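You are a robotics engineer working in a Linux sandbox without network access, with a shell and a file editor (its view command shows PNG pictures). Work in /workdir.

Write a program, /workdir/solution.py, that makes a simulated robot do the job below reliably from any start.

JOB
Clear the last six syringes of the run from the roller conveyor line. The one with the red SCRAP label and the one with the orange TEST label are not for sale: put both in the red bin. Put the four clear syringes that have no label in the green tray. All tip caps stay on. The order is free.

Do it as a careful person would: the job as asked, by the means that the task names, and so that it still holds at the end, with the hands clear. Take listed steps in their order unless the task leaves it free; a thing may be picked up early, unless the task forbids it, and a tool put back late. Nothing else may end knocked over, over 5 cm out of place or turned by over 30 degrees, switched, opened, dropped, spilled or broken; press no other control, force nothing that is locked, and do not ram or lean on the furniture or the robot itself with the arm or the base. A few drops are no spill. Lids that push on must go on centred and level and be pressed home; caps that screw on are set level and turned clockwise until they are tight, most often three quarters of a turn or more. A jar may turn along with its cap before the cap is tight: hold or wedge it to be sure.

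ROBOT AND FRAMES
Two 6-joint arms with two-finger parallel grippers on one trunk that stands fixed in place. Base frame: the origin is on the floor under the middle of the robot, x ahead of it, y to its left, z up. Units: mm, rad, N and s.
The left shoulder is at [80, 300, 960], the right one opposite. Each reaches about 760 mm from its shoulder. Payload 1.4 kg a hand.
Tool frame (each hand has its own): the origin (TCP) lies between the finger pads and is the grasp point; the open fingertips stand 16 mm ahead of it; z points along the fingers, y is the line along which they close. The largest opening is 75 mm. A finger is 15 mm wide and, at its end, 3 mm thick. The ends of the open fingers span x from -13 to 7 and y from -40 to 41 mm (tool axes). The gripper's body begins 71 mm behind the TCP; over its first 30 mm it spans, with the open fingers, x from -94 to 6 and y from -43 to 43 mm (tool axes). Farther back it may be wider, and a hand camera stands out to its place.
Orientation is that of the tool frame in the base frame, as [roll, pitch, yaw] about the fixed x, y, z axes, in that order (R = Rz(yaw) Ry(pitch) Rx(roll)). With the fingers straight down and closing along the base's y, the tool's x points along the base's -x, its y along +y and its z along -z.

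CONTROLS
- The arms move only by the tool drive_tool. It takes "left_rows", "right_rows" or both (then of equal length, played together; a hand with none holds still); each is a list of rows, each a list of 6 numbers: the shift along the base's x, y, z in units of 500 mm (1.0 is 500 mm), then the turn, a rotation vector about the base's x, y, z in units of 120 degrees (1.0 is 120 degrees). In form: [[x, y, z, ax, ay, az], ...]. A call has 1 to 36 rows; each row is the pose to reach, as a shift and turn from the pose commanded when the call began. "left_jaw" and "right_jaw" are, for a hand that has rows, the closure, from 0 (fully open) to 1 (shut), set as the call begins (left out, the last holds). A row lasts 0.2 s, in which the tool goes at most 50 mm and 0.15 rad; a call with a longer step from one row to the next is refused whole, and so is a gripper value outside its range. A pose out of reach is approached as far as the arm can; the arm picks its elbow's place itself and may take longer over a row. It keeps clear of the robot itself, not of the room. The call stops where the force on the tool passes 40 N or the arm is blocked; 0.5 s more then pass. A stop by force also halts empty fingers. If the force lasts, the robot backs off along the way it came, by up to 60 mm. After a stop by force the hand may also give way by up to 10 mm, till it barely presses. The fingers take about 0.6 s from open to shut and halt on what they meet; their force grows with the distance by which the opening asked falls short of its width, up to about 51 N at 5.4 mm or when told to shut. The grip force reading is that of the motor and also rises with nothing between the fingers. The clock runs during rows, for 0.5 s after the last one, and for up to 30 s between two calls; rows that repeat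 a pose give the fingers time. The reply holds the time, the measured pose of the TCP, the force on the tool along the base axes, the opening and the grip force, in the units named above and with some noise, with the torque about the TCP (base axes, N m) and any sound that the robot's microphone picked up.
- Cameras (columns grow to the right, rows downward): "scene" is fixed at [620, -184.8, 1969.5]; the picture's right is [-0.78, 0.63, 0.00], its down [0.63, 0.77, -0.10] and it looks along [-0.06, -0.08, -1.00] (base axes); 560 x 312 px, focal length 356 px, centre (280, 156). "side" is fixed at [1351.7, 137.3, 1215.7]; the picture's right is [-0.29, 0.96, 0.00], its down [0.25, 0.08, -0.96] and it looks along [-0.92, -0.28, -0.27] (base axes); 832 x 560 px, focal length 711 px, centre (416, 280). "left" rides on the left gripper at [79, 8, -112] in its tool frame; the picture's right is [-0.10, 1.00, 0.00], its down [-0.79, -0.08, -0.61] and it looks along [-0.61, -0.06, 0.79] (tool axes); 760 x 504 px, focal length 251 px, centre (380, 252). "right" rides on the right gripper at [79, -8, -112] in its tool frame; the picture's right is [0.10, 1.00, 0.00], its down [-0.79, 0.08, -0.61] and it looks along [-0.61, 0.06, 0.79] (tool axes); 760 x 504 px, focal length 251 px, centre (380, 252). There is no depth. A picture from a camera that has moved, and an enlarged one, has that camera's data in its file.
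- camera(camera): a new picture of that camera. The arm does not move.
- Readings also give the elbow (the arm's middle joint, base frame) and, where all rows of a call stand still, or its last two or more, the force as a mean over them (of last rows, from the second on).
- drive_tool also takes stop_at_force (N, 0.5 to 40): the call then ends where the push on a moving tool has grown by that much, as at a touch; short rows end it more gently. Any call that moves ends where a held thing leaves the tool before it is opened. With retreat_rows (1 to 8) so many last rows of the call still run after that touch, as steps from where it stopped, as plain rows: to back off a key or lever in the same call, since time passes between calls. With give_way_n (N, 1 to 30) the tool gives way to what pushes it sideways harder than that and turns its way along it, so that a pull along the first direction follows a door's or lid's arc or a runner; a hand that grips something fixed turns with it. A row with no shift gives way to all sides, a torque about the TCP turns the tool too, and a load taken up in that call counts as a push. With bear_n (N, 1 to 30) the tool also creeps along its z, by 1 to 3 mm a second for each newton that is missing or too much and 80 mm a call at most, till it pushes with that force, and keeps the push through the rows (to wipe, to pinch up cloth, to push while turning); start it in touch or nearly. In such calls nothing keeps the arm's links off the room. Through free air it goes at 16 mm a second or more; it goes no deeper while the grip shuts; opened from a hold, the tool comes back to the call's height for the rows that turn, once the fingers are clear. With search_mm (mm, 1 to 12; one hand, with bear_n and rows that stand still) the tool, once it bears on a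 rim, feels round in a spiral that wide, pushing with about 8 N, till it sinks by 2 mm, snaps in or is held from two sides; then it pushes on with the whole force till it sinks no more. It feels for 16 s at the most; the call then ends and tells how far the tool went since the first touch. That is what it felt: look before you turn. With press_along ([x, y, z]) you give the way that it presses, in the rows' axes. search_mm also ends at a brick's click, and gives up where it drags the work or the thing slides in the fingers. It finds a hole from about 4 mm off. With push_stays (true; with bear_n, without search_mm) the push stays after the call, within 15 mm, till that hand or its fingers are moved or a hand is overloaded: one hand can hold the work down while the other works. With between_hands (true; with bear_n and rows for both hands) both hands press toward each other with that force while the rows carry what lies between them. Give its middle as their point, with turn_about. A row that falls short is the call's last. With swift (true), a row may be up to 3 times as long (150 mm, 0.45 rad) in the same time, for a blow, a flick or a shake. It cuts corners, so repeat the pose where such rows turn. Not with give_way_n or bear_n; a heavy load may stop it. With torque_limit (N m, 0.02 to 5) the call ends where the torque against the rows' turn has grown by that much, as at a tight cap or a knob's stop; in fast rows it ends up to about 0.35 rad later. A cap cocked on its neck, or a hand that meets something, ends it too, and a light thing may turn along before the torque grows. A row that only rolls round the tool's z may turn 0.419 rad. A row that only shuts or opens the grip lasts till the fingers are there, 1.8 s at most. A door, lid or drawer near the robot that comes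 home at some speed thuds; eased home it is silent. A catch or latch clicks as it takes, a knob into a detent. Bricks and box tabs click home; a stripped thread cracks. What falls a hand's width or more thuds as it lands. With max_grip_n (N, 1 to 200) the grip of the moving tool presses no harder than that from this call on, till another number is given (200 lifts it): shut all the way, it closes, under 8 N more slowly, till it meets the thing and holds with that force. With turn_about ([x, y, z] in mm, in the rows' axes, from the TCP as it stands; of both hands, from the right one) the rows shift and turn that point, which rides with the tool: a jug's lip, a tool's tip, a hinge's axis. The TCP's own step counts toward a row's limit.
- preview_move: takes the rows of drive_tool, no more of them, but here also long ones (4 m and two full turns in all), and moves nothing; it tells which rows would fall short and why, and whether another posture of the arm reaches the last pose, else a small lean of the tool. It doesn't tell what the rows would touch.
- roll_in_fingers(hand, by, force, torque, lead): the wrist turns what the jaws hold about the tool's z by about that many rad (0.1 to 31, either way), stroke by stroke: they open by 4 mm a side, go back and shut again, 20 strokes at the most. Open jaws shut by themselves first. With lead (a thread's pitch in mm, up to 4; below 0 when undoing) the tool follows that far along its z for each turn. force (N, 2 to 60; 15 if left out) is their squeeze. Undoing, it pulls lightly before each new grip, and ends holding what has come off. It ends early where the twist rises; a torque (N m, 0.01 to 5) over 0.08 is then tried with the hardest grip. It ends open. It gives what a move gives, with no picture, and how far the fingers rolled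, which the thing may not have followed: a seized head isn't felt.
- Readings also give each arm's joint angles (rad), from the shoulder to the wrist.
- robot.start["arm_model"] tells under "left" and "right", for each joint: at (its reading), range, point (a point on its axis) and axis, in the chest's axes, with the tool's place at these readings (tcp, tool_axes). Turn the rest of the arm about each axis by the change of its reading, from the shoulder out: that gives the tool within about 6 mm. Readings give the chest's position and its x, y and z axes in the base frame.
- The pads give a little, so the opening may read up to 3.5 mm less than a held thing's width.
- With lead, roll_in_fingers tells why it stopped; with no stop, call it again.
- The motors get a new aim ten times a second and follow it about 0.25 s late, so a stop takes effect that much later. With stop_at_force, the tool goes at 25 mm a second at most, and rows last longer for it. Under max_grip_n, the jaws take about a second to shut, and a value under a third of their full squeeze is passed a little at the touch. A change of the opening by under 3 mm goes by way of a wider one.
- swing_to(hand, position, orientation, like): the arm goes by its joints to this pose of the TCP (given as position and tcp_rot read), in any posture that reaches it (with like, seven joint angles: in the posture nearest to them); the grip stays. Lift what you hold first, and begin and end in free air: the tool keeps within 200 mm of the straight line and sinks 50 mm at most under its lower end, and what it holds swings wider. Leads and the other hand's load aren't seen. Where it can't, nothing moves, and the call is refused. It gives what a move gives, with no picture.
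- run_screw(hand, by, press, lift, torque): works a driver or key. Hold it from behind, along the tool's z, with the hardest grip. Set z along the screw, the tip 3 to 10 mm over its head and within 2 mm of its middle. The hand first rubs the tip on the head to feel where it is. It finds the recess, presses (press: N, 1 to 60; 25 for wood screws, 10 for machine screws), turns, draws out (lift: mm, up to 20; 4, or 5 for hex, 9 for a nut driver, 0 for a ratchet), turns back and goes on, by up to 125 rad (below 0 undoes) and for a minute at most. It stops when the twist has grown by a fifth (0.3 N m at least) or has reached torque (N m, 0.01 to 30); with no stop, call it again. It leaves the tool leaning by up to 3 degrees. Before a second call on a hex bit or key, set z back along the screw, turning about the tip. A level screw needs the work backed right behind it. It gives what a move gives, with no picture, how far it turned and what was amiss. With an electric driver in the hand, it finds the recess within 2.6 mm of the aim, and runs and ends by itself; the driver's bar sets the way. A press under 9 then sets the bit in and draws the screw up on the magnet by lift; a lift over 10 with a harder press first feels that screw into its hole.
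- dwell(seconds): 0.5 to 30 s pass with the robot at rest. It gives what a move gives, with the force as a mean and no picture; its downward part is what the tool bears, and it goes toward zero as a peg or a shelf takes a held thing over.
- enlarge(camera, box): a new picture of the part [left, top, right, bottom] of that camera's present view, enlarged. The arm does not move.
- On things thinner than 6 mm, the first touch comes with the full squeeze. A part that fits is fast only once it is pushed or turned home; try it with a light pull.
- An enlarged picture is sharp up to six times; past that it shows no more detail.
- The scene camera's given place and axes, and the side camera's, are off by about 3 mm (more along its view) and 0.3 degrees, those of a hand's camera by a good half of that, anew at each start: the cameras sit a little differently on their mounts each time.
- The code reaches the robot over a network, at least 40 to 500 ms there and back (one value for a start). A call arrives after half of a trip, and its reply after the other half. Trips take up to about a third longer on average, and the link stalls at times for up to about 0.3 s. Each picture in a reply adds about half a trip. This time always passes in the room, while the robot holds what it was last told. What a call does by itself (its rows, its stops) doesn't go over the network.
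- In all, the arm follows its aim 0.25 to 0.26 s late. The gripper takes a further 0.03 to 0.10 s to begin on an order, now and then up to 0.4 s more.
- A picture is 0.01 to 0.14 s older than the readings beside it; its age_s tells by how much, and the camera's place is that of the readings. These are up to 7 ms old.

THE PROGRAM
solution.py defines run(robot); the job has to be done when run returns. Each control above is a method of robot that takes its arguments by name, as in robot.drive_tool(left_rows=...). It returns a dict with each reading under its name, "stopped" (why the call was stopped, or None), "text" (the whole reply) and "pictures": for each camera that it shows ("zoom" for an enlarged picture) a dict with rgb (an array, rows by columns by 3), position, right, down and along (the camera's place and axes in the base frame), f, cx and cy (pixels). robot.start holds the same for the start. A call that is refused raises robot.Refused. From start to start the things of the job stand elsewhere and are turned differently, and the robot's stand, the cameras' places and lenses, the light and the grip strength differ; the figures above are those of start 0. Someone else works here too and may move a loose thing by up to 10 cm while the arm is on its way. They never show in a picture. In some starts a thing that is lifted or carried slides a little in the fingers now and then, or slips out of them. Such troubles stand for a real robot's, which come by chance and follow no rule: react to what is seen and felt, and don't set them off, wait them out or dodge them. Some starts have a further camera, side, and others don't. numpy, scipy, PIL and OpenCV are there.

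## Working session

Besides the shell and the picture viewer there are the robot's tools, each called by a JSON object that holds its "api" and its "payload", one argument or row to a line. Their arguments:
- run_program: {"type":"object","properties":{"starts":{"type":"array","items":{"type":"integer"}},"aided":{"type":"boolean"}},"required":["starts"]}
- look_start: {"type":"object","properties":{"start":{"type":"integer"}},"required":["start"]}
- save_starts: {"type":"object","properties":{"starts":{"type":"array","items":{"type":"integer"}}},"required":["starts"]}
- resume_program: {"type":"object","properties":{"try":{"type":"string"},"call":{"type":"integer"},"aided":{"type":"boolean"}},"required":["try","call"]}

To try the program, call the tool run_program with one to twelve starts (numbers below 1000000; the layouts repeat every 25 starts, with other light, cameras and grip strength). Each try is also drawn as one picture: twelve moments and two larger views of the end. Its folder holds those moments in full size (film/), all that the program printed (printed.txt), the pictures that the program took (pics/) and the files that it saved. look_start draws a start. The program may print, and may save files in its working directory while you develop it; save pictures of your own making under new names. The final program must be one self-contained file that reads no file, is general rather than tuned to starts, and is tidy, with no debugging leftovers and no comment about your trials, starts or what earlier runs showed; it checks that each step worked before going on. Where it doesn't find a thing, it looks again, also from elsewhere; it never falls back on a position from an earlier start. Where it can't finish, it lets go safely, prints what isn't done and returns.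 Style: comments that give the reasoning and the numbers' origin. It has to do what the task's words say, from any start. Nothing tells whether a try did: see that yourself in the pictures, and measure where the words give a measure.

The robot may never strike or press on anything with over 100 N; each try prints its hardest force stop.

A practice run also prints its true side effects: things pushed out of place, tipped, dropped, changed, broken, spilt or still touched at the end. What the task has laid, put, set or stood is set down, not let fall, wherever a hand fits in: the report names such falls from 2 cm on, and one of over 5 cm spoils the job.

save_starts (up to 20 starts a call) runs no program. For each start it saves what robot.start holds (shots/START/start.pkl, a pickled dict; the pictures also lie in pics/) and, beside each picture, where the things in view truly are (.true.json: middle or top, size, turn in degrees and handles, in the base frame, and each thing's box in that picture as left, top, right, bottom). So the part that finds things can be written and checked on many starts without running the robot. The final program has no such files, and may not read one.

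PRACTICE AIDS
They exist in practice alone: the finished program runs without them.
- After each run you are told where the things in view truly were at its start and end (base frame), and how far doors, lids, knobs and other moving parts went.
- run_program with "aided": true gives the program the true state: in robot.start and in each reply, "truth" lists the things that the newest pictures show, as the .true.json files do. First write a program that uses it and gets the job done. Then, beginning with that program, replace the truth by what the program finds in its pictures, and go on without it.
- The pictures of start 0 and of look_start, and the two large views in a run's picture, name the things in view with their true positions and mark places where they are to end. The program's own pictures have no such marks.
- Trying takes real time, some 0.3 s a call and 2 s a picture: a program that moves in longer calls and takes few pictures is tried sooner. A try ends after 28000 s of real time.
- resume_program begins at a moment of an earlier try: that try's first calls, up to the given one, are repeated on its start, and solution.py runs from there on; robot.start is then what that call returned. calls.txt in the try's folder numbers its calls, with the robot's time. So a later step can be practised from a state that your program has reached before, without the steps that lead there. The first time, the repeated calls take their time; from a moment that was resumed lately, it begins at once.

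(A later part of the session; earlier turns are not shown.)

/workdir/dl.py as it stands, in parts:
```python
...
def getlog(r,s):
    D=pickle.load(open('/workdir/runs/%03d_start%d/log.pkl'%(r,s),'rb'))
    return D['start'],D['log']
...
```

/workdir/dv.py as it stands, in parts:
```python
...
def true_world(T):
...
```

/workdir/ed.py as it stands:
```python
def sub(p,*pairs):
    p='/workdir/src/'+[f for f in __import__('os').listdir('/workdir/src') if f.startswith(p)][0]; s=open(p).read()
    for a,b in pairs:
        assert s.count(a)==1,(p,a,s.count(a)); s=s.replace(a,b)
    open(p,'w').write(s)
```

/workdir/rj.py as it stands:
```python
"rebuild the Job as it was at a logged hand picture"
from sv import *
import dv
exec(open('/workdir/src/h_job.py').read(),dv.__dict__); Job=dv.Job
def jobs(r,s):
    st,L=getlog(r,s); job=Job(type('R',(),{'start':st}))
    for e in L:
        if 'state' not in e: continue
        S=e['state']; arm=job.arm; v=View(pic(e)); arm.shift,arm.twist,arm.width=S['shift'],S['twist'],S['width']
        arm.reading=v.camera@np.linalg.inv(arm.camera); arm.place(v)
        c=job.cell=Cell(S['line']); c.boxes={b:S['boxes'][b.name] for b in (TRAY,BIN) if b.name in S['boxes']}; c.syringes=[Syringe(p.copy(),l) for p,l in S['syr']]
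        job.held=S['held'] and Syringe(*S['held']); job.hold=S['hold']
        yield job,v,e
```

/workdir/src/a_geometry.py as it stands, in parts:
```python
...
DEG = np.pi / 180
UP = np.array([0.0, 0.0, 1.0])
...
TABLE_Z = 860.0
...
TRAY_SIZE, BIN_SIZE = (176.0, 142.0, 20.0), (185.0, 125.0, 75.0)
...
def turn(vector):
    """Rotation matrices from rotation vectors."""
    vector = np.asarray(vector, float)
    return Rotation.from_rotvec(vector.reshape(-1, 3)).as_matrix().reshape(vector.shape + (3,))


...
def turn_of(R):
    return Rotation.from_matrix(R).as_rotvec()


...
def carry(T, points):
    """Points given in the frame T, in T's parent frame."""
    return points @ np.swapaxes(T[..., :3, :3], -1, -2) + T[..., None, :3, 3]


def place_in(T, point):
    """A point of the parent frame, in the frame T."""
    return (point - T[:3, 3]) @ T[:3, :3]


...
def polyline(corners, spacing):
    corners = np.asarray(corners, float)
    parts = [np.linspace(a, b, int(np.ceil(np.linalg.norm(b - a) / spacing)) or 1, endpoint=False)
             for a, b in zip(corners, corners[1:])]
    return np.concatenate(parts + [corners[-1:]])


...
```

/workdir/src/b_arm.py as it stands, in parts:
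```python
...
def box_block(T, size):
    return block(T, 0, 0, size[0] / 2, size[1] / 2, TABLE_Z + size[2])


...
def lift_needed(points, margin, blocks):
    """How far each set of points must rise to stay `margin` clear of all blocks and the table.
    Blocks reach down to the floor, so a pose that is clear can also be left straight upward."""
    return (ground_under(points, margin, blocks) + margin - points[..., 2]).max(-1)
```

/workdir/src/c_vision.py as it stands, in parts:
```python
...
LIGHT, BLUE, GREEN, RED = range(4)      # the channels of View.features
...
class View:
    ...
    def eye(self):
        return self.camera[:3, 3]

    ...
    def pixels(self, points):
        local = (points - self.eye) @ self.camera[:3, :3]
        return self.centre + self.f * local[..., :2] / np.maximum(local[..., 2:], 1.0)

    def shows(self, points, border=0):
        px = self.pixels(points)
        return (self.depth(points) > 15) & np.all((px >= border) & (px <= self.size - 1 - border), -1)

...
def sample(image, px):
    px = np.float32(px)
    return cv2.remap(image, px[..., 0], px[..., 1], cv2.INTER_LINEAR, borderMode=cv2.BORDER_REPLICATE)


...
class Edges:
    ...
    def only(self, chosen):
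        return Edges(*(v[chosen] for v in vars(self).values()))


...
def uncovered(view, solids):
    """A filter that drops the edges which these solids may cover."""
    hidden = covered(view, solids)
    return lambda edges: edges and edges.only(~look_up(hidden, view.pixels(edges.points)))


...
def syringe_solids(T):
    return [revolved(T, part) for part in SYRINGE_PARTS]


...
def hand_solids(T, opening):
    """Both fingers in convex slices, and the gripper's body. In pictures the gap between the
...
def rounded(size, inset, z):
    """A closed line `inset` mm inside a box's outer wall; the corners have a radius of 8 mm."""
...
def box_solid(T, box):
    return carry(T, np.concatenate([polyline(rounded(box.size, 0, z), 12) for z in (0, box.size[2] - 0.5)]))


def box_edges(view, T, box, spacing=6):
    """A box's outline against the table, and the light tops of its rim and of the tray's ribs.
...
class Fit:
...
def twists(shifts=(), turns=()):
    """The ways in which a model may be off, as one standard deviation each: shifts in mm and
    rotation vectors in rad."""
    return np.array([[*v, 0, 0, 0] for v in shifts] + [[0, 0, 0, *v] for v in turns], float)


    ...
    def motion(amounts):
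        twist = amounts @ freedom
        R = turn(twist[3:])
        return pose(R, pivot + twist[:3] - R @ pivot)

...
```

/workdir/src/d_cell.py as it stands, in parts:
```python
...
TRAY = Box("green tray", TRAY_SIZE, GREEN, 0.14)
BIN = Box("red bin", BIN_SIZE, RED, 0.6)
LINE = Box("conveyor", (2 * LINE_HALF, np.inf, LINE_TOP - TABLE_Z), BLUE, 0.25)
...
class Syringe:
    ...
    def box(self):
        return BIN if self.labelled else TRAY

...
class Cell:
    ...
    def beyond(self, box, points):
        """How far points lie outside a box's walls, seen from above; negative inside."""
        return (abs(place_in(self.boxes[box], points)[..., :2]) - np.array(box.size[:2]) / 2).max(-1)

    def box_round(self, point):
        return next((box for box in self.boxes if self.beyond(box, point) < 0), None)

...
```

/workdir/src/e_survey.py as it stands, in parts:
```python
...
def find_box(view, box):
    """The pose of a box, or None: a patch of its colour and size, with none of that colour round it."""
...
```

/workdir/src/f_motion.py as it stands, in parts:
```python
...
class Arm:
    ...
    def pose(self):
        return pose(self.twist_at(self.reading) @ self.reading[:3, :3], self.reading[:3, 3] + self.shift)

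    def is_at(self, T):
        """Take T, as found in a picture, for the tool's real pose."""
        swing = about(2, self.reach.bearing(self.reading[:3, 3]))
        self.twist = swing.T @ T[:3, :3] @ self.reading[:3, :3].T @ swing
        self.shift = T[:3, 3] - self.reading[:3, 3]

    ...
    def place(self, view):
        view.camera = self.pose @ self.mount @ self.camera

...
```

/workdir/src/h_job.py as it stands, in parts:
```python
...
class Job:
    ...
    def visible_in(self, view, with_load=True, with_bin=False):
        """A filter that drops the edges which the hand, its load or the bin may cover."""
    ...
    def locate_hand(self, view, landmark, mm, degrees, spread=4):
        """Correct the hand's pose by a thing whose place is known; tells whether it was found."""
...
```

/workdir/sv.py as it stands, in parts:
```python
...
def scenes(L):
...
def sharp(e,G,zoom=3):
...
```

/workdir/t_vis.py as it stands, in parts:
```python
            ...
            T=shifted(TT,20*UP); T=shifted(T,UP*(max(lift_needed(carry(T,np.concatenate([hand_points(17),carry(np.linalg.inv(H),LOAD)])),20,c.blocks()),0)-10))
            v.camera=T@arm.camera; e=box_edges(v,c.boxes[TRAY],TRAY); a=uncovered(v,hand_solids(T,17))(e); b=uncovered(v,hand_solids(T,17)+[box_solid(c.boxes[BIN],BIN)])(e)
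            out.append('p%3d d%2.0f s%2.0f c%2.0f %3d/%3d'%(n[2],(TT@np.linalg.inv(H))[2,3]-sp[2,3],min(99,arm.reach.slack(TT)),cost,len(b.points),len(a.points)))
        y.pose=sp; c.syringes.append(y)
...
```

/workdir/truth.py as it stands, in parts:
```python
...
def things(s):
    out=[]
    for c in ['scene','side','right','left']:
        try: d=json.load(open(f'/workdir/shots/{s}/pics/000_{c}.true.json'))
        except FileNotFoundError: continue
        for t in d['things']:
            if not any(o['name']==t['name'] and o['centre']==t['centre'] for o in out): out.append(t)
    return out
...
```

View /workdir/view/a.png

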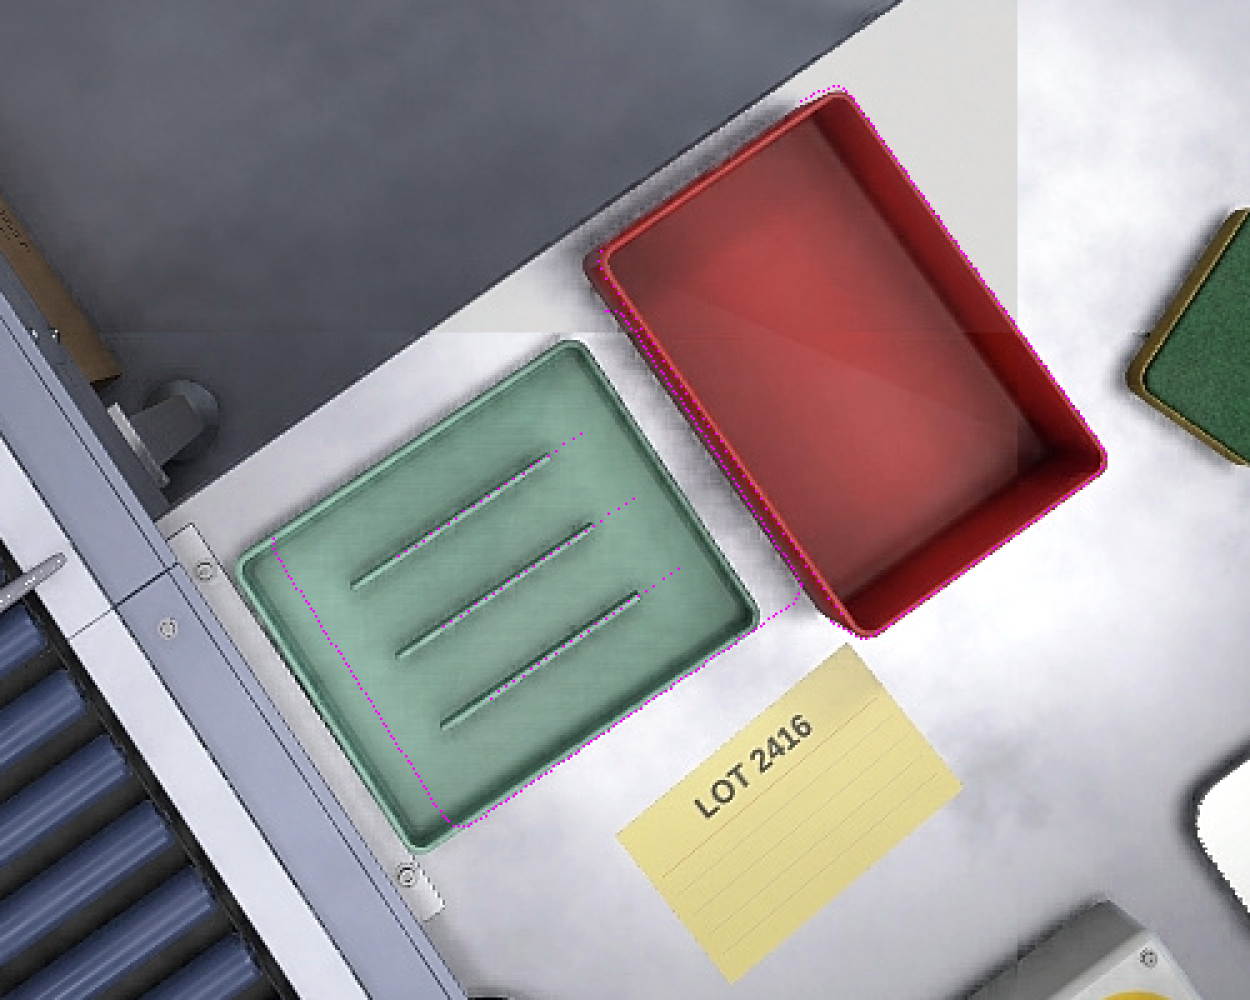

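```bash
cd /workdir; cat sv.py | head -40; ls runs | tr '\n' ' '; cat > t_cast.py <<'E'
from rj import *
rows=[]
for d in sorted(glob.glob('runs/01[5-8]_start*')):
    r,s=int(d[5:8]),int(d.split('start')[1])
    try: st,L=getlog(r,s)
    except Exception as x: continue
    W=true_world(TR.things(s%25)); T=W['tray']
    def stat(v):
        o=[]
        for pts in (polyline(rounded(TRAY_SIZE,-14,0),4),polyline(rounded(TRAY_SIZE,1.2,20),4),polyline(rounded(TRAY_SIZE,14,2.5),4)):
            p=carry(T,pts); p=p[v.shows(p,3)]
            f=sample(v.features,v.pixels(p)[None])[0] if len(p)>20 else np.full((1,4),np.nan); o.append(np.median(f[:,2:],0))
        return np.array(o).T.ravel()
    a=stat(sharp(*list(scenes(L))[0])); b=[]
    for job,v,e in jobs(r,s):
        if job.held and job.cell.complete and job.cell.box_round(job.arm.pose[:3,3]) is TRAY: b.append(stat(v))
    print(r,'%3d'%s,a.round(2),np.nanmedian(b,0).round(2) if b else '')
E
python t_cast.py 2>/dev/null
```

```text
from dl import *
class Replay:
    def __init__(s,G): s.G=list(G)
    def enlarge(s,camera,box):
        for e in s.G:
            if e['kw']['box']==box: return {'pictures':{'zoom':pic(e)}}
        raise KeyError
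def scenes(L):
    "(time, whole picture, tiles)"
    for i,e in enumerate(L):
        if e['name']=='camera' and e['kw']['camera']=='scene':
            G=[]
            for f in L[i+1:]:
                if f['name']!='enlarge': break
                G.append(f)
            yield e,G
def sharp(e,G,zoom=3):
    picture=pic(e); size = np.array(picture["rgb"].shape[1::-1]); tile=size//zoom
    whole = dict(picture, rgb=cv2.resize(picture["rgb"], None, fx=zoom, fy=zoom), **{key: zoom * picture[key] for key in ("f", "cx", "cy")})
    for g in G:
        part=pic(g); corner=np.array(g['kw']['box'][:2])
        scale = whole["f"] / part["f"]
        left, top = np.array([whole["cx"] - scale * part["cx"], whole["cy"] - scale * part["cy"]]) - zoom * corner
        warp = np.array([[scale, 0, left + (scale - 1) / 2], [0, scale, top + (scale - 1) / 2]])
        rgb = cv2.warpAffine(part["rgb"], warp, tuple(map(int, zoom * tile)), borderMode=cv2.BORDER_REPLICATE)
        (x0, y0), (x1, y1) = np.int32([zoom * corner, zoom * (corner + tile)])
        gain = whole["rgb"][y0:y1, x0:x1].mean((0, 1)) / rgb.mean((0, 1))
        whole["rgb"][y0:y1, x0:x1] = np.clip(rgb * gain, 0, 255)
    return View(whole)
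FOOT=np.array([60,-300,919.])
def cell_of(v):
    c=Cell(); c.boxes={b:find_box(v,b) for b in (TRAY,BIN)}; c.line=find_line(v,(c.boxes[TRAY][:3,3]+FOOT)/2); return c
def topmap(v,img,T,w=260,h=220,z=875,res=0.6):
    x,y=np.meshgrid(np.arange(-w/2,w/2,res),np.arange(h/2,-h/2,-res)); P=carry(T,np.stack([x,y,x*0+z-T[2,3]],-1))
    return sample(img,v.pixels(P))
if __name__=='__main__':
    ims=[]
    for a in sys.argv[1:]:
        r,s,ks=a.split(':'); st,L=getlog(int(r),int(s)); S=list(scenes(L))
        for k in ks.split(','):
003_start14 004_start14 005_start14 006_start14 007_start14 008_start0 008_start1 008_start2 008_start23 008_start3 008_start4 009_start1 010_start1 011_start25 011_start26 011_start27 011_start30 011_start32 011_start34 011_start38 011_start47 012_start25 012_start29 012_start30 012_start34 012_start38 012_start48 013_start50 013_start63 013_start75 013_start88 014_start50 014_start63 014_start75 015_start100 015_start113 015_start51 015_start52 015_start53 015_start54 016_start1 016_start2 016_start25 016_start9 017_start55 017_start56 017_start57 017_start58 017_start59 017_start60 017_start61 017_start62 017_start64 017_start65 017_start66 017_start67 018_start1 018_start14 018_start2 018_start23 018_start25 018_start9 15 100 [-0.08  0.04  0.04 -0.1  -0.16 -0.2 ] [ 0.02 -0.01  0.05 -0.14 -0.11 -0.19]
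15 113 [-0.11 -0.1   0.03 -0.15 -0.19 -0.23] [ 0.03 -0.02  0.04 -0.18 -0.15 -0.21]
15  51 [-0.07  0.03  0.08 -0.07 -0.12 -0.21] [-0.01  0.04  0.05 -0.16 -0.18 -0.19]
15  52 [-0.07 -0.07  0.09 -0.12 -0.14 -0.24] [-0.03 -0.03  0.11  0.01  0.01 -0.14]
15  53 [-0.05  0.06  0.09 -0.05 -0.19 -0.22] [-0.   -0.02  0.07 -0.17 -0.1  -0.2 ]
15  54 [-0.05  0.14  0.1  -0.06 -0.18 -0.19] [-0.01  0.06  0.1  -0.11 -0.12 -0.24]
16   1 [-0.03  0.03  0.08 -0.03 -0.1  -0.19] 
16   2 [-0.09 -0.01  0.06 -0.11 -0.15 -0.21] [-0.02  0.03  0.1  -0.05 -0.07 -0.2 ]
16  25 [-0.03  0.09  0.12 -0.01 -0.15 -0.19] [ 0.09  0.06  0.11 -0.11 -0.07 -0.13]
16   9 [-0.06  0.    0.07 -0.06 -0.08 -0.2 ] [-0.05 -0.02  0.03 -0.24 -0.21 -0.28]
17  55 [-0.07 -0.02  0.07 -0.09 -0.15 -0.23] [ 0.02  0.01  0.07 -0.15 -0.14 -0.24]
17  56 [-0.11 -0.09  0.04 -0.15 -0.19 -0.25] [-0.05 -0.07  0.01 -0.18 -0.19 -0.23]
17  57 [-0.12 -0.03  0.01 -0.17 -0.23 -0.26] [-0.05  0.02 -0.03 -0.11 -0.11 -0.16]
17  58 [-0.02  0.1   0.13  0.02 -0.14 -0.18] [ 0.08 -0.01  0.12 -0.11 -0.03 -0.2 ]
17  59 [-0.02  0.04  0.12 -0.02 -0.09 -0.2 ] [ 0.03  0.04  0.1  -0.13 -0.1  -0.21]
17  60 [-0.11 -0.03  0.03 -0.15 -0.22 -0.24] [-0.06 -0.06  0.05 -0.13 -0.18 -0.22]
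17  61 [-0.04  0.04  0.11  0.03 -0.05 -0.16] [-0.03  0.04  0.09 -0.12 -0.15 -0.23]
17  62 [-0.09  0.03  0.05 -0.17 -0.22 -0.27] [ 0.04 -0.02  0.07 -0.17 -0.11 -0.24]
17  64 [-0.04  0.04  0.04 -0.13 -0.25 -0.21] [-0.08 -0.02  0.04 -0.16 -0.17 -0.24]
17  65 [-0.04  0.    0.1  -0.05 -0.08 -0.22] [-0.01 -0.02  0.09 -0.12 -0.1  -0.23]
17  66 [-0.03 -0.    0.1  -0.02 -0.04 -0.19] [-0.05 -0.05 -0.01 -0.07 -0.06 -0.12]
17  67 [-0.06 -0.04  0.08 -0.09 -0.1  -0.25] [-0.02 -0.03  0.04 -0.22 -0.21 -0.25]
18   1 [-0.03  0.03  0.08 -0.03 -0.1  -0.19] [-0.    0.09  0.09 -0.12 -0.23 -0.21]
18  14 [-0.08  0.04  0.07 -0.09 -0.16 -0.2 ] [-0.03  0.04  0.08 -0.06 -0.1  -0.19]
18   2 [-0.09 -0.    0.06 -0.11 -0.15 -0.21] [-0.02  0.07  0.1  -0.05 -0.1  -0.2 ]
18  23 [-0.08 -0.07  0.06 -0.1  -0.13 -0.23] [-0.   -0.06  0.05 -0.17 -0.15 -0.2 ]
18  25 [-0.03  0.09  0.12 -0.01 -0.15 -0.19] [ 0.12  0.04  0.11 -0.15 -0.07 -0.14]
18   9 [-0.06  0.    0.07 -0.06 -0.07 -0.2 ] [-0.05  0.02 -0.01 -0.23 -0.21 -0.26]
```

```bash
cd /workdir; cp -r src old/v18; python - <<'E'
from ed import sub
sub('c',
('''    rows, at = np.arange(len(px))[:, None], np.arange(pad, len(offsets) - pad)
''','''    # Red is much less green than grey is, so the bin's outline would pass for the tray's. Nothing
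    # counts as less green than the table, which lies one tint below the tray.
    green = profile[..., GREEN]
    np.maximum(green, min(np.percentile(green, 90) - TRAY.tint, -0.03), out=green)
    rows, at = np.arange(len(px))[:, None], np.arange(pad, len(offsets) - pad)
'''),
('''    weakest: float      # the same share, among the edges that pin down the least certain motion
''','''    weakest: float      # the same share, among the edges that pin down the least certain motion
    doubt: float        # by how many mm the pivot's place is still uncertain
'''),
('return Fit(np.eye(4), 0.0, 0.0)','return Fit(np.eye(4), 0.0, 0.0, np.inf)'),
('''        shares = eigh(*(part.T @ part + 4 * ones for part in (slope[in_place], slope)), eigvals_only=True)
        return Fit(motion(amounts), in_place.mean(), shares.min())
''','''        known, knowable = (part.T @ part / 2.0 ** 2 + ones for part in (slope[in_place], slope))
        doubt = np.sqrt(np.linalg.norm(freedom[:, :3].T @ np.linalg.inv(known) @ freedom[:, :3], 2))
        return Fit(motion(amounts), in_place.mean(), eigh(known, knowable, eigvals_only=True).min(), doubt)
'''))
sub('d',
('''    def contrast(self, T):''','''    def past_bin(self, edges, eye):
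        """Those edges that the bin does not hide from the eye."""
        sight_lines = np.linspace(edges.points, eye, 60, axis=1)
        return edges.only(lift_needed(sight_lines, 3.0, [box_block(self.boxes[BIN], BIN_SIZE)]) < 0)

    def contrast(self, T):'''))
sub('h',
('''    def visible_in(self, view, with_load=True, with_bin=False):
        """A filter that drops the edges which the hand, its load or the bin may cover."""
        solids = hand_solids(self.arm.pose, self.arm.width)
        if with_bin:
            solids.append(box_solid(self.cell.boxes[BIN], BIN))
''','''    def visible_in(self, view, with_load=True):
        """A filter that drops the edges which the hand or its load may cover."""
        solids = hand_solids(self.arm.pose, self.arm.width)
'''),
('''        if landmark is not LINE:
            inside = [solid for s in cell.syringes if cell.box_round(s.pose[:3, 3]) is landmark
                      for solid in syringe_solids(move @ s.pose)]
            # The bin's rim is above its syringes, but they hide the tray's ribs.
            return uncovered(view, inside * (landmark is TRAY))(box_edges(view, move @ cell.boxes[landmark], landmark))
''','''        if landmark is BIN:
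            return box_edges(view, move @ cell.boxes[BIN], BIN)
        if landmark is TRAY:
            # Its ribs may be hidden by its syringes, and any part of it by the bin.
            inside = [solid for s in cell.syringes if cell.box_round(s.pose[:3, 3]) is TRAY
                      for solid in syringe_solids(move @ s.pose)]
            edges = uncovered(view, inside)(box_edges(view, move @ cell.boxes[TRAY], TRAY))
            return edges and beside_bin(edges, view.eye, move @ cell.boxes[BIN])
'''),
('self.visible_in(view, with_bin=landmark is TRAY)','self.visible_in(view)'))
sub('d',('''    def past_bin(self, edges, eye):
        """Those edges that the bin does not hide from the eye."""
        sight_lines = np.linspace(edges.points, eye, 60, axis=1)
        return edges.only(lift_needed(sight_lines, 3.0, [box_block(self.boxes[BIN], BIN_SIZE)]) < 0)

''',''))
sub('c',('''def responses(view''','''def beside_bin(edges, eye, T):
    """Those edges that the bin, standing at T, does not hide from the eye."""
    sight_lines = place_in(T, np.linspace(edges.points, eye, 60, axis=1))
    return edges.only(~np.all(abs(sight_lines) < np.multiply(BIN_SIZE, [0.5, 0.5, 1]) + 3, -1).any(1))


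def responses(view'''))
E
cat > t_fb.py <<'E'
"find_box against truth in all logged first/last surveys"
from rj import *
F=[]; _f=dv.fit_edges
def spy(*a,**k): F.append(_f(*a,**k)); return F[-1]
dv.fit_edges=spy; fit_edges=spy
for d in sorted(glob.glob('runs/01[5-8]_start*')):
    r,s=int(d[5:8]),int(d.split('start')[1]); st,L=getlog(r,s); S=list(scenes(L)); W=true_world(TR.things(s%25)); out=[]
    for k in (0,-1):
        v=sharp(*S[k])
        for b,n in ((TRAY,'tray'),(BIN,'bin')):
            T=dv.find_box(v,b); out.append('%s %.2f %.2f'%('None' if T is None else '%3d %3d'%tuple(place_in(W[n],T[:3,3])[:2].round()),F[-1].support,F[-1].weakest))
    print(r,'%3d'%s,' | '.join(out))
E
python t_fb.py
```

```text
15 100   3   5 0.93 0.84 |   5   1 1.00 1.00 |   3   1 0.88 0.81 |   5   1 0.99 0.98
15 113  -8  -7 1.00 0.99 |  -8   5 1.00 1.00 |  -8 -11 0.99 0.98 |  -8   5 1.00 1.00
15  51   2   5 1.00 1.00 |  -5   2 0.99 0.97 |   2   5 1.00 0.99 |  -5   2 0.98 0.96
15  52  -7   5 1.00 1.00 |  -9   4 0.92 0.82 |  -7   3 0.98 0.95 |  -9   4 0.96 0.86
15  53  -1   1 1.00 1.00 |  -1   2 1.00 1.00 |  -1   7 0.96 0.92 |  -1   2 1.00 1.00
15  54  -2   2 0.99 0.97 |  -1   2 0.99 0.97 |  -2   2 0.86 0.79 |  -1   2 0.99 0.98
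16   1   1  -4 0.99 0.96 |   5   2 0.83 0.81 |   1  -4 0.99 0.98 |   5   2 0.79 0.76
16   2  -4   1 1.00 1.00 |  -4   1 1.00 1.00 |  -4   4 0.94 0.91 |  -4   1 1.00 1.00
16  25  -1  -5 1.00 1.00 |  -3  -5 1.00 1.00 |  -1  -5 0.85 0.81 | -22 -33 1.00 1.00
16   9  -4  -3 0.98 0.96 |   2  -6 0.98 0.92 |  -6   3 0.98 0.96 |   0  -6 0.98 0.93
17  55   6   2 1.00 1.00 |  -6   0 0.98 0.95 |   6   2 1.00 1.00 |  -6   0 0.99 0.97
17  56  -7  -3 0.98 0.95 |  -3   6 1.00 0.99 |  -8  -4 0.98 0.96 |  -3   4 1.00 1.00
17  57  -2   1 0.95 0.89 |  -1   3 0.63 0.53 |  -2   1 0.96 0.90 |  -1   3 0.63 0.53
17  58   1  -8 0.98 0.92 |   3  -8 1.00 1.00 |   1 -10 0.99 0.97 |   3  -8 1.00 1.00
17  59   3   2 1.00 0.99 |   0   4 0.99 0.97 |   3   2 1.00 0.99 |   0   4 0.99 0.98
17  60  -1  -6 1.00 1.00 |  -7   1 0.99 0.97 |  -1  -6 1.00 1.00 |  -7   1 0.99 0.97
17  61   6  -2 1.00 1.00 |  -2  -6 1.00 1.00 |   6  -2 0.99 0.99 |  -2  -6 1.00 1.00
17  62  -6   1 1.00 0.99 |   7  -2 0.94 0.90 |  -6   4 0.99 0.97 |   7  -2 0.97 0.93
17  64   3  -6 0.94 0.91 |   3   3 1.00 1.00 |   3  -6 0.99 0.99 |   3   3 1.00 1.00
17  65   4  -7 0.97 0.92 |  -6   6 1.00 1.00 |   4  -7 0.97 0.92 |  -6   7 1.00 1.00
17  66   9  -3 1.00 1.00 |   8  -4 1.00 1.00 |   8  -3 1.00 1.00 |   8  -4 1.00 1.00
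17  67  -5  -8 1.00 1.00 |  -5  -7 1.00 1.00 |  -5  -7 1.00 1.00 |  -5  -7 1.00 1.00
18   1   1  -4 0.99 0.96 |   5   2 0.83 0.82 |   1  -4 0.94 0.84 |   5   2 0.89 0.79
18  14   3   2 0.97 0.88 |  -3   3 0.96 0.94 |   4   3 0.96 0.87 |  -3   3 0.97 0.94
18   2  -4   1 1.00 1.00 |  -4   1 1.00 1.00 |  -4   1 1.00 1.00 |  -4   1 1.00 1.00
18  23   7   5 1.00 1.00 |   4   7 1.00 1.00 |   7   5 1.00 1.00 |  13 -21 1.00 1.00
18  25  -2  -5 1.00 1.00 |  -3  -5 1.00 1.00 |  -4  -7 1.00 1.00 |  -3  -6 1.00 1.00
18   9  -4  -3 0.99 0.98 |   2  -6 0.97 0.91 |  -4  -3 1.00 1.00 |   2  -6 0.98 0.93
```

```bash
cd /workdir; python - <<'E'
from ed import sub
sub('e',('''                    twists(8 * T[:3, :2].T, [5 * DEG * UP]), T[:3, 3])
    return fit.move @ T if score > 0.4 and fit.support > 0.45 else None''','''                    twists(6 * T[:3, :2].T, [4 * DEG * UP]), T[:3, 3], restarts=6)
    return fit.move @ T if score > 0.4 and fit.support > 0.45 and fit.weakest > 0.15 else None'''))
E
cat > t_conv.py <<'E'
from rj import *
R=[tuple(map(int,a.split(':'))) for a in sys.argv[1:]] or [(17,56),(17,58),(17,60),(17,66),(15,100),(15,54),(16,25),(17,61),(18,1),(15,51)]
rnd=np.random.default_rng(1); F=[]; _f=dv.fit_edges
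def spy(*a,**k): F.append(_f(*a,**k)); return F[-1]
dv.fit_edges=spy; rows=[]; t=time.time()
for r,s in R:
    for job,v,e in jobs(r,s):
        if job.held and job.cell.complete:
            b=job.cell.box_round(job.arm.pose[:3,3])
            if not b: continue
            arm=job.arm; T00=arm.pose; ok=job.locate_hand(v,b,7,3); f=F[-1]
            if not ok or f.support<.8 or f.weakest<.3 or f.doubt>2:
                print(s,e['state']['fit'],b.name,'z %.0f %.2f %.2f doubt %.1f'%(arm.pose[2,3],f.support,f.weakest,f.doubt),(arm.pose[:3,3]-T00[:3,3]).round(1))
            T0=arm.pose
            for i in range(2):
                arm.is_at(pose(turn(rnd.normal(size=3)*2.5*DEG)@T0[:3,:3],T0[:3,3]+6*rnd.normal(size=3))); arm.place(v)
                ok=job.locate_hand(v,b,7,3); T=np.linalg.inv(F[-1].move)@arm.pose if not ok else arm.pose
                rows.append((b is BIN,ok,np.linalg.norm(T[:3,3]-T0[:3,3]),np.linalg.norm(turn_of(T[:3,:3]@T0[:3,:3].T))/DEG,F[-1].support,F[-1].weakest,F[-1].doubt))
                if ok and rows[-1][2]>5: print('   OFF',s,e['state']['fit'],np.round(rows[-1],2))
rows=np.array(rows)
for isb in (0,1):
    x=rows[rows[:,0]==isb]; print('bin' if isb else 'tray',len(x),'accepted',x[:,1].mean().round(3),'err pct 50/90/98',np.percentile(x[x[:,1]>0,2],[50,90,98]).round(1),np.percentile(x[x[:,1]>0,3],[50,90,98]).round(1),'doubt',np.percentile(x[:,6],[50,90,98,100]).round(1))
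print(time.time()-t)
E
python t_conv.py
```

```text
56 18 green tray z 983 0.99 0.95 doubt 2.1 [-4.5 -5.   2.2]
56 248 green tray z 981 0.96 0.67 doubt 2.6 [-0.7 -0.7  0.2]
56 355 green tray z 931 1.00 1.00 doubt 2.2 [ 0.6 -2.2  0.1]
56 363 green tray z 980 1.00 0.98 doubt 2.2 [-2.6 -4.3  1.1]
   OFF 56 693 [1.   1.   7.28 1.24 0.99 0.8  1.61]
58 7 green tray z 985 1.00 1.00 doubt 2.1 [-1.7 -4.3 -0.4]
   OFF 58 9 [0.   1.   5.43 0.41 0.98 0.85 1.66]
58 27 green tray z 991 0.99 0.95 doubt 2.2 [-0.9 -1.9  1.2]
58 32 green tray z 988 1.00 1.00 doubt 2.1 [-1.8 -2.5  0.3]
58 37 green tray z 989 1.00 0.97 doubt 2.9 [-1.7 -1.3  1.6]
58 49 green tray z 986 1.00 1.00 doubt 2.1 [ 2.3  0.9 -1.4]
58 59 green tray z 984 1.00 1.00 doubt 2.1 [ 4.2  1.2 -3.1]
60 18 green tray z 975 0.99 0.97 doubt 2.1 [ -1.8 -11.   -0.8]
60 20 green tray z 914 0.00 0.00 doubt inf [0. 0. 0.]
   OFF 60 20 [ 0.    1.   10.36  7.41  0.96  0.18  6.58]
60 23 green tray z 984 1.00 0.98 doubt 2.4 [-0.2 -1.   1.5]
60 25 green tray z 914 0.00 0.00 doubt inf [0. 0. 0.]
60 28 green tray z 974 0.99 0.94 doubt 2.2 [-0.4 -0.1 -0.5]
60 30 green tray z 910 0.00 0.00 doubt inf [0. 0. 0.]
60 40 green tray z 973 0.99 0.96 doubt 2.1 [-0.7  0.9 -1.2]
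60 42 green tray z 910 0.99 0.96 doubt 2.4 [0.  1.8 0.9]
   OFF 60 42 [0.   1.   7.64 2.05 1.   1.   4.45]
60 45 green tray z 974 1.00 0.97 doubt 2.1 [-0.3 -0.1  0.2]
60 47 green tray z 913 0.99 0.96 doubt 2.3 [-0.1  2.1  1.1]
60 50 green tray z 978 1.00 1.00 doubt 2.2 [-0.3  0.3  0.7]
60 52 green tray z 913 0.99 0.97 doubt 2.2 [0.2 2.  1.1]
60 62 green tray z 982 1.00 0.98 doubt 2.2 [-0.4  0.5 -0.5]
60 72 green tray z 972 1.00 1.00 doubt 2.9 [ 1.1 -1.1  0.5]
60 74 green tray z 938 0.99 0.92 doubt 2.4 [-1.1  0.5  2.9]
60 82 green tray z 982 0.98 0.93 doubt 2.4 [ 0.6 -0.5 -2.8]
66 9 red bin z 967 1.00 1.00 doubt 2.1 [ 0.6 -0.1 -1.3]
66 17 green tray z 992 1.00 1.00 doubt 2.2 [ 0.3 -4.9  0.9]
66 27 green tray z 989 1.00 1.00 doubt 2.3 [ 1.  -0.8  0.1]
66 59 green tray z 983 0.95 0.68 doubt 2.5 [-8.5 -9.8 -0.9]
66 71 green tray z 988 1.00 1.00 doubt 2.1 [-0.5 -1.5  1.6]
100 13 green tray z 982 1.00 1.00 doubt 2.2 [ 1.7 -5.8 -4.2]
100 20 green tray z 985 1.00 1.00 doubt 2.2 [ 0.4 -0.9  0.5]
100 54 green tray z 988 1.00 1.00 doubt 2.6 [ 0.9 -3.7  1. ]
54 6 green tray z 986 0.98 0.87 doubt 2.2 [-0.1 -6.9 -0.3]
54 29 green tray z 980 0.96 0.66 doubt 2.0 [ 1.8 -2.2 -1.8]
54 36 green tray z 971 0.98 0.81 doubt 2.1 [ 5.  -2.8 -2.2]
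54 43 green tray z 988 0.98 0.88 doubt 3.1 [ 3.5 -2.2  1.5]
25 7 green tray z 984 0.99 0.91 doubt 2.3 [ 3.8 -6.8 -4.6]
25 256 green tray z 988 0.89 0.55 doubt 2.5 [ 4.7 -5.2 -2.2]
25 398 green tray z 978 0.86 0.37 doubt 2.9 [-1.3 -3.5  3.7]
25 507 green tray z 908 0.81 0.29 doubt 0.9 [-0.2 -0.9 -2.3]
61 7 red bin z 986 1.00 1.00 doubt 3.5 [ 0.8 -2.8  4. ]
61 9 red bin z 974 1.00 1.00 doubt 3.5 [-0.1  0.6  1. ]
   OFF 61 9 [1.   1.   5.14 2.18 1.   1.   3.78]
61 17 green tray z 993 1.00 1.00 doubt 2.2 [ 1.4 -3.5  5. ]
61 132 green tray z 990 0.98 0.90 doubt 2.2 [ 0.3 -0.3  1.4]
61 142 green tray z 990 0.96 0.83 doubt 3.8 [ 0.2 -0.4  1.6]
61 164 red bin z 971 1.00 1.00 doubt 2.2 [ 0.1  1.9 -0.4]
1 126 green tray z 986 0.93 0.66 doubt 7.0 [-4.3  0.1 -0.4]
1 128 green tray z 966 0.90 0.32 doubt 7.0 [-1.8  0.  -2.3]
   OFF 1 128 [ 0.    1.   17.1   0.07  1.    1.    6.5 ]
1 162 green tray z 973 0.87 0.00 doubt 3.1 [0. 0. 0.]
51 13 green tray z 986 1.00 1.00 doubt 3.0 [-0.5 -3.5  0.7]
51 20 green tray z 980 1.00 1.00 doubt 2.4 [-1.6  2.7  3.5]
51 27 green tray z 987 0.99 0.86 doubt 3.1 [-0.2 -0.   4.4]
51 35 green tray z 919 0.88 0.40 doubt 2.2 [ 0.7 -0.5 -0.4]
tray 208 accepted 0.962 err pct 50/90/98 [0.4 2.4 5. ] [0.1 0.5 0.8] doubt [1.8 2.9 7.  nan]
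bin 90 accepted 0.978 err pct 50/90/98 [0.1 1.4 3.4] [0.1 0.6 1.3] doubt [0.4 1.8 2.6 3.8]
32.9430627822876
numpy/lib/_function_base_impl.py:4671: RuntimeWarning: invalid value encountered in subtract
  diff_b_a = subtract(b, a)
```

```bash
cd /workdir; python - <<'E'
from ed import sub
sub('h',('''        if fit.support < 0.55 or (landmark is not LINE and fit.weakest < 0.15):''','''        if fit.support < 0.55 or (landmark is not LINE and (fit.weakest < 0.15 or fit.doubt > 4.5)):'''))
E
sed -i 's/b=uncovered(v,hand_solids(T,17)+\[box_solid(c.boxes\[BIN\],BIN)\])(e)/b=beside_bin(a,v.eye,c.boxes[BIN]); ends=np.sum(abs(place_in(c.boxes[TRAY],b.points)[:,0])>84)/; s/ %3d\/%3d.%(n\[2\]/ r%3d %3d\/%3d e%2d'"'"'%(n[2]/; s/cost,len(b.points),len(a.points)))/cost,arm.angles(TT)[2]\/DEG,len(b.points),len(a.points),ends))/' t_vis.py; (python t_vis.py $(seq 0 12) > /tmp/v1 & python t_vis.py $(seq 13 24) > /tmp/v2; wait); cat /tmp/v1 /tmp/v2
```

```text
 0 p-45 d 8 s28 c15 r  0 280/280 e128 | p-45 d13 s32 c16 r 17 280/280 e126 | p-45 d11 s28 c17 r -6 312/312 e128 | p-45 d13 s30 c18 r 17 285/285 e113
 1 p-45 d14 s30 c21 r 18 288/288 e53 | p-15 d14 s51 c19 r-23 281/281 e25 | p-22 d15 s61 c21 r 36 283/283 e27 | p-15 d17 s42 c27 r 35 261/261 e10
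 2 p-30 d 8 s62 c 9 r  0 325/325 e90 | p-30 d 8 s64 c 9 r  0 298/298 e64 | p-30 d10 s57 c11 r  0 336/336 e91 | p-30 d10 s49 c11 r  0 269/269 e51
 3 p-45 d 8 s70 c 9 r  0 305/305 e60 | p-38 d 8 s48 c10 r  0 295/295 e43 | p-38 d10 s55 c12 r  0 297/297 e47 | p-38 d10 s39 c12 r  0 324/324 e92
 4 p-45 d 8 s74 c 9 r  0 309/309 e53 | p-38 d 8 s54 c10 r  0 308/308 e44 | p-30 d10 s43 c12 r  0 334/334 e91 | p-38 d10 s42 c12 r  0 287/287 e51
 5 p-45 d 8 s93 c 9 r  0 310/310 e54 | p-30 d 8 s41 c10 r  0 318/318 e86 | p-30 d10 s39 c12 r  0 336/336 e94 | p-38 d10 s56 c11 r  0 298/298 e47
 6 p-22 d10 s39 c14 r -6 265/308 e27 | p-15 d11 s64 c15 r -6 292/292 e33 | p-15 d13 s56 c15 r-18 298/298 e33 | p-15 d14 s53 c17 r-24 311/311 e48
 7 p-30 d 8 s62 c 9 r  0 326/326 e92 | p-30 d 8 s64 c 9 r  0 301/301 e68 | p-30 d10 s57 c11 r  0 335/335 e92 | p-30 d10 s49 c11 r  0 294/294 e45
 8 p-45 d 8 s75 c 9 r  0 305/305 e61 | p-38 d 8 s56 c10 r  0 297/297 e44 | p-30 d10 s47 c12 r  0 277/277 e42 | p-38 d10 s41 c12 r  0 323/323 e92
 9 p-45 d 8 s99 c 9 r  0 319/319 e142 | p-38 d 8 s63 c10 r  0 337/337 e110 | p-38 d10 s45 c11 r  0 290/290 e53 | p-38 d10 s53 c11 r  0 285/285 e43
10 p-38 d13 s23 c20 r 17 273/273 e43 | p-22 d13 s42 c17 r-18 281/281 e35 | p-22 d14 s36 c19 r-24 307/307 e38 | p-22 d16 s33 c23 r-30 295/295 e62
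11 p-30 d 8 s52 c10 r  0 323/323 e90 | p-30 d 8 s52 c10 r  0 293/293 e41 | p-22 d10 s41 c12 r  0 275/275 e43 | p-30 d10 s38 c12 r  0 335/335 e92
12 p-45 d 8 s70 c 9 r  0 308/308 e52 | p-38 d 8 s57 c10 r  0 336/336 e109 | p-38 d10 s41 c12 r  0 286/286 e50 | p-38 d10 s47 c11 r  0 284/284 e43
13 p-45 d 8 s40 c11 r  0 281/281 e128 | p-45 d11 s36 c13 r  0 309/309 e79 | p-45 d12 s36 c14 r 11 309/309 e131 | p-45 d14 s33 c18 r 23 316/316 e113
14 p-45 d 8 s89 c 9 r  0 312/312 e67 | p-30 d 8 s43 c10 r  0 299/299 e67 | p-30 d10 s47 c12 r  0 281/281 e44 | p-38 d10 s47 c11 r  0 284/284 e44
15 p-30 d 8 s61 c10 r  0 326/326 e92 | p-30 d 8 s60 c10 r  0 293/293 e41 | p-22 d10 s48 c12 r  0 275/275 e43 | p-30 d10 s48 c11 r  0 338/338 e94
16 p-30 d 8 s62 c 9 r  0 326/326 e93 | p-30 d 8 s64 c 9 r  0 300/300 e67 | p-30 d10 s57 c11 r  0 337/337 e95 | p-30 d10 s49 c11 r  0 296/296 e47
17 p-45 d 8 s61 c 9 r  0 305/305 e60 | p-38 d 8 s44 c10 r  0 315/315 e88 | p-38 d10 s44 c12 r  0 287/287 e50 | p-38 d10 s37 c12 r  0 322/322 e90
18 p-45 d 8 s84 c 9 r  0 310/310 e52 | p-38 d 8 s53 c10 r  0 304/304 e42 | p-38 d10 s59 c11 r  0 286/286 e49 | p-38 d10 s52 c11 r  0 283/283 e43
19 p-45 d 8 s66 c 9 r  0 303/303 e58 | p-38 d 8 s51 c10 r  0 312/312 e87 | p-38 d10 s52 c12 r  0 288/288 e50 | p-38 d10 s40 c12 r  0 323/323 e92
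20 p-45 d14 s30 c19 r 18 290/290 e54 | p-22 d13 s36 c17 r-18 287/287 e33 | p-22 d15 s61 c21 r 36 286/286 e31 | p-15 d17 s52 c26 r 35 262/262 e10
21 p-45 d 8 s82 c 9 r  0 304/304 e59 | p-38 d 8 s50 c10 r  0 296/296 e44 | p-38 d10 s58 c11 r  0 323/323 e91 | p-38 d10 s49 c11 r  0 298/298 e47
22 p-38 d13 s99 c17 r-18 241/241 e73 | p-22 d12 s40 c15 r-12 288/288 e36 | p-22 d13 s37 c16 r-18 288/288 e32 | p-22 d14 s34 c19 r-23 282/282 e42
23 p-45 d14 s77 c18 r-19 315/315 e94 | p-22 d14 s39 c20 r-24 267/267 e27 | p-22 d15 s53 c21 r-36 302/302 e37 | p  0 d17 s31 c28 r 35 281/281 e 8
24 p-45 d 8 s75 c 9 r  0 301/301 e57 | p-38 d 8 s57 c 9 r  0 313/313 e88 | p-38 d10 s51 c11 r  0 320/320 e89 | p-38 d10 s57 c11 r  0 288/288 e51
```

```bash
cd /workdir; python - <<'E'
from ed import sub
sub('d',('''        return self.beyond(syringe.box, ends).max() < 3 and syringe.pose[2, 3] < TABLE_Z + syringe.box.size[2]''',
'''        # An end that rests on the rim, or a barrel across the tray's ribs, lies 5 mm or more over the rim.
        return self.beyond(syringe.box, ends).max() < 3 and ends[:, 2].max() < TABLE_Z + syringe.box.size[2] + 4'''))
E
for s in 1 25; do echo == $s; grep -e chose -e shut -e pressed -e TROUBLE -e '---' -e grasp -e CALL runs/018_start$s/notes.txt | cut -c1-90; done
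```

```text
== 1
  4.5 chose 0 -45 yaw 0 roll 0 cost 5
  4.5 --- [ 456. -554.  890.] True 18.0
  4.5 chose 0 -45 yaw 0 roll 0 cost 5
 19.6 grasp [-58. -45.  -0.] 7.0 83.0
 26.0 pressed [-0.1 -1.2  1. ]
 28.4 shut 16.9 [ 2.6 -1.7  0.5]
 62.9 chose 0 -45 yaw 0 roll 0 cost 12
 62.9 --- [ 519. -558.  890.] False 18.0
 62.9 chose 0 -45 yaw 0 roll 0 cost 12
 74.8 grasp [-61. -45.  -0.] 7.0 23.0
 81.2 pressed [-1.  -1.2  1.3]
 83.6 shut 17.1 [-0.9 -1.3  0.8]
122.4 chose -15 -22 yaw 0 roll 0 cost 1
122.4 --- [ 392. -558.  890.] False 18.0
122.4 chose -15 -22 yaw 0 roll 0 cost 1
133.7 grasp [-51. -22.  -0.] -14.0 75.0
139.9 pressed [ 0.9 -0.3  0.6]
142.5 shut 16.6 [-0.1 -0.3  0. ]
149.0 CALL drop [ 574. -550.  944.]
150.6 CALL 91 None heard: thud
153.1 TROUBLE dev drop
166.0 chose -15 -22 yaw 0 roll 0 cost 1
166.0 --- [ 329. -550.  890.] False 18.0
166.0 chose -15 -22 yaw 0 roll 0 cost 1
177.3 grasp [-46. -24.  -0.] -14.0 97.0
183.4 pressed [ 0.4 -0.6 -0.9]
185.8 shut 17.0 [-0.7 -0.9 -1.3]
191.1 CALL drop [ 535. -556.  960.]
194.7 TROUBLE dev drop
205.6 chose -15 -22 yaw 0 roll 0 cost 1
205.6 --- [ 265. -557.  890.] False 18.0
205.6 chose -15 -22 yaw 0 roll 0 cost 1
217.1 grasp [-37. -22.  -0.] -14.0 107.0
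223.4 pressed [-1.5  1.   1. ]
225.9 shut 16.7 [ 0.7 -0.2  0.2]
230.8 CALL drop [ 436. -559.  948.]
234.9 TROUBLE dev drop
245.7 chose 0 -22 yaw 0 roll 0 cost 2
245.7 --- [ 456. -554.  890.] False 18.0
245.7 chose 0 -22 yaw 0 roll 0 cost 2
257.7 grasp [-57. -22.   0.] 1.0 36.0
263.8 pressed [0.1 0.1 1.1]
266.2 shut 16.9 [-0.2 -0.1  1. ]
301.8 chose -30 15 yaw 0 roll -15 cost 63
301.8 --- [ 531. -567.  898.] False 18.0
301.8 chose -30 15 yaw 0 roll -15 cost 63
312.7 grasp [98. 12. 15.] -32.0 8.0
326.5 pressed [-0.5 -1.2  7. ]
329.3 shut 0.1 [-0.6 -1.9 10. ]
329.3 TROUBLE the syringe is not between the fingers
340.4 chose 0 -38 yaw 0 roll 0 cost 3
340.4 --- [ 202. -554.  890.] True 18.0
340.4 chose 0 -38 yaw 0 roll 0 cost 3
352.5 grasp [-30. -38.   0.] 5.0 103.0
358.4 pressed [ 0.8 -1.4  1.5]
361.0 shut 16.8 [-0.6 -3.3  0.6]
== 25
  3.6 chose 22 -45 yaw 0 roll 0 cost 14
  3.6 --- [ 671. -396.  890.] False 18.0
  3.6 chose 22 -45 yaw 0 roll 0 cost 14
 13.1 grasp [-38. -45.  -0.] 29.0 32.0
 17.7 pressed [1.1 0.1 2.1]
 19.9 shut 16.8 [ 1.7 -1.3  2.1]
 39.8 chose 22 -45 yaw 0 roll 0 cost 9
 39.8 --- [ 621. -435.  890.] False 18.0
 39.8 chose 22 -45 yaw 0 roll 0 cost 9
 47.3 grasp [-33. -45.  -0.] 29.0 75.0
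 52.1 pressed [ 2.5 -0.5  1.4]
 54.3 shut 16.4 [ 2.3 -1.8  1.1]
 59.9 CALL drop [ 660. -149.  989.]
 60.9 CALL 53 None heard: thud
 63.1 TROUBLE dev drop
 70.8 chose 22 -45 yaw 0 roll 15 cost 68
 70.8 --- [ 688. -141.  880.] False 18.0
 70.8 chose 22 -45 yaw 0 roll 15 cost 68
 78.2 grasp [ 15. -42.  15.] 29.0 45.0
 81.9 TROUBLE a syringe is not where it was
 90.3 chose 22 -45 yaw 0 roll 15 cost 68
 90.3 --- [ 688. -141.  880.] False 18.0
 90.3 chose 22 -45 yaw 0 roll 15 cost 68
 97.5 grasp [ 15. -42.  15.] 29.0 45.0
101.1 TROUBLE a syringe is not where it was
109.8 chose 22 -45 yaw 0 roll 0 cost 9
109.8 --- [ 581. -485.  890.] False 18.0
109.8 chose 22 -45 yaw 0 roll 0 cost 9
117.4 grasp [-27. -45.  -0.] 29.0 110.0
122.3 pressed [ 2.4 -1.6  1.3]
124.5 shut 16.9 [ 2.5 -2.1  0.9]
146.6 chose 0 -45 yaw 0 roll 0 cost 5
146.6 --- [ 533. -527.  890.] True 18.0
146.6 chose 0 -45 yaw 0 roll 0 cost 5
156.7 grasp [-20. -45.  -0.] 7.0 125.0
161.5 pressed [ 3.1 -1.6  1.2]
163.7 shut 16.9 [ 3.  -2.6  0.7]
193.5 chose 52 -45 yaw 0 roll -20 cost 86
193.5 --- [ 762. -307.  890.] False 7.5
193.5 chose 52 -45 yaw 0 roll -20 cost 86
202.2 grasp [-48. -45. -20.] 59.0 13.0
211.4 pressed [0.4 0.3 3.3]
213.5 shut 0.0 [ 1.7  0.6 11.6]
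213.5 TROUBLE the syringe is not between the fingers
225.3 chose 52 -45 yaw 0 roll -22 cost 92
225.3 --- [ 762. -307.  890.] False 7.5
225.3 chose 52 -45 yaw 0 roll -22 cost 92
234.3 grasp [-48. -45. -23.] 59.0 21.0
239.8 pressed [ 2.5 -0.1 -0.9]
241.7 shut 7.5 [ 2.2 -0.3 -1.2]
247.3 CALL drop [ 606. -379.  942.]
251.0 TROUBLE dev drop
258.9 chose 22 -45 yaw 0 roll -15 cost 59
258.9 --- [ 633. -474.  898.] False 18.0
258.9 chose 22 -45 yaw 0 roll -15 cost 59
268.3 grasp [-74. -39. -15.] 29.0 8.0
281.4 pressed [ 1.  -0.3  6.9]
283.9 shut 0.0 [ 1.4 -0.1 12. ]
283.9 TROUBLE the syringe is not between the fingers
295.8 chose 52 -45 yaw 0 roll -5 cost 45
295.8 --- [ 713. -348.  890.] True 7.5
295.8 chose 52 -45 yaw 0 roll -5 cost 45
304.8 grasp [-45. -45.  -5.] 59.0 20.0
310.3 pressed [ 1.2 -0.4 -3.2]
312.3 shut 6.9 [ 1.2 -0.2 -2.3]
333.4 chose 22 -45 yaw 0 roll -15 cost 64
333.4 --- [ 643. -478.  898.] False 18.0
333.4 chose 22 -45 yaw 0 roll -15 cost 64
342.9 TROUBLE the fingers cannot get at a syringe
352.6 chose 0 -45 yaw 0 roll 0 cost 5
352.6 --- [ 426. -645.  890.] True 18.0
352.6 chose 0 -45 yaw 0 roll 0 cost 5
362.1 grasp [ -2. -45.  -0.] 7.0 152.0
367.0 pressed [ 1.8 -1.   1.1]
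369.2 shut 16.7 [ 2.2 -1.4  0.9]
375.3 CALL drop [ 609. -394.  952.]
378.8 TROUBLE dev drop
386.2 chose 12 -45 yaw 0 roll 0 cost 7
386.2 --- [ 629. -355.  893.] True 18.0
386.2 chose 12 -45 yaw 0 roll 0 cost 7
395.1 grasp [-40. -49.   0.] 19.0 77.0
402.1 pressed [-1.5 -1.1 -3.6]
404.5 shut 16.9 [-0.4 -1.1 -3.8]
410.7 CALL drop [567. -63. 979.]
412.1 CALL 312 None heard: thud
414.2 TROUBLE dev drop
436.1 chose 22 -45 yaw 0 roll 0 cost 9
436.1 --- [592. -92. 888.] False 18.0
436.1 chose 22 -45 yaw 0 roll 0 cost 9
442.5 grasp [ 28. -36.   0.] 29.0 58.0
450.6 pressed [1.  0.6 0.9]
452.6 shut 16.9 [1.  0.5 0.9]
456.0 CALL drop [601. -86. 997.]
459.5 TROUBLE dev drop
466.9 chose -30 -45 yaw 0 roll -15 cost 102
466.9 --- [618. -48. 881.] True 18.0
466.9 chose -30 -45 yaw 0 roll -15 cost 102
474.8 grasp [ -2. -42. -15.] -23.0 24.0
482.5 pressed [ 1.9  1.2 -1.2]
484.5 shut 16.9 [2.2 1.2 0.4]
486.5 TROUBLE the syringe sits askew in the fingers
517.1 chose 0 -45 yaw 0 roll 0 cost 5
517.1 --- [ 431. -649.  890.] True 18.0
517.1 chose 0 -45 yaw 0 roll 0 cost 5
526.9 grasp [ -2. -45.  -0.] 7.0 145.0
531.7 pressed [ 2.1 -2.   1.1]
533.8 shut 17.0 [ 2.8 -1.7  1. ]
563.9 chose 22 -45 yaw 0 roll -15 cost 51
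563.9 --- [ 640. -480.  898.] False 18.0
563.9 chose 22 -45 yaw 0 roll -15 cost 51
573.7 grasp [-67. -39. -15.] 29.0 14.0
584.6 pressed [-0.2 -1.2 -2.2]
587.1 shut 0.0 [ 1.7 -2.1  6. ]
587.1 TROUBLE the syringe is not between the fingers
599.9 chose 22 -45 yaw 0 roll 15 cost 68
599.9 --- [ 690. -137.  880.] False 18.0
599.9 chose 22 -45 yaw 0 roll 15 cost 68
607.8 grasp [ 13. -43.  15.] 29.0 43.0
611.4 TROUBLE a syringe is not where it was
620.7 chose 22 -45 yaw 0 roll 15 cost 68
620.7 --- [ 690. -137.  880.] False 18.0
620.7 chose 22 -45 yaw 0 roll 15 cost 68
628.6 grasp [ 13. -42.  15.] 29.0 43.0
632.2 TROUBLE a syringe is not where it was
```

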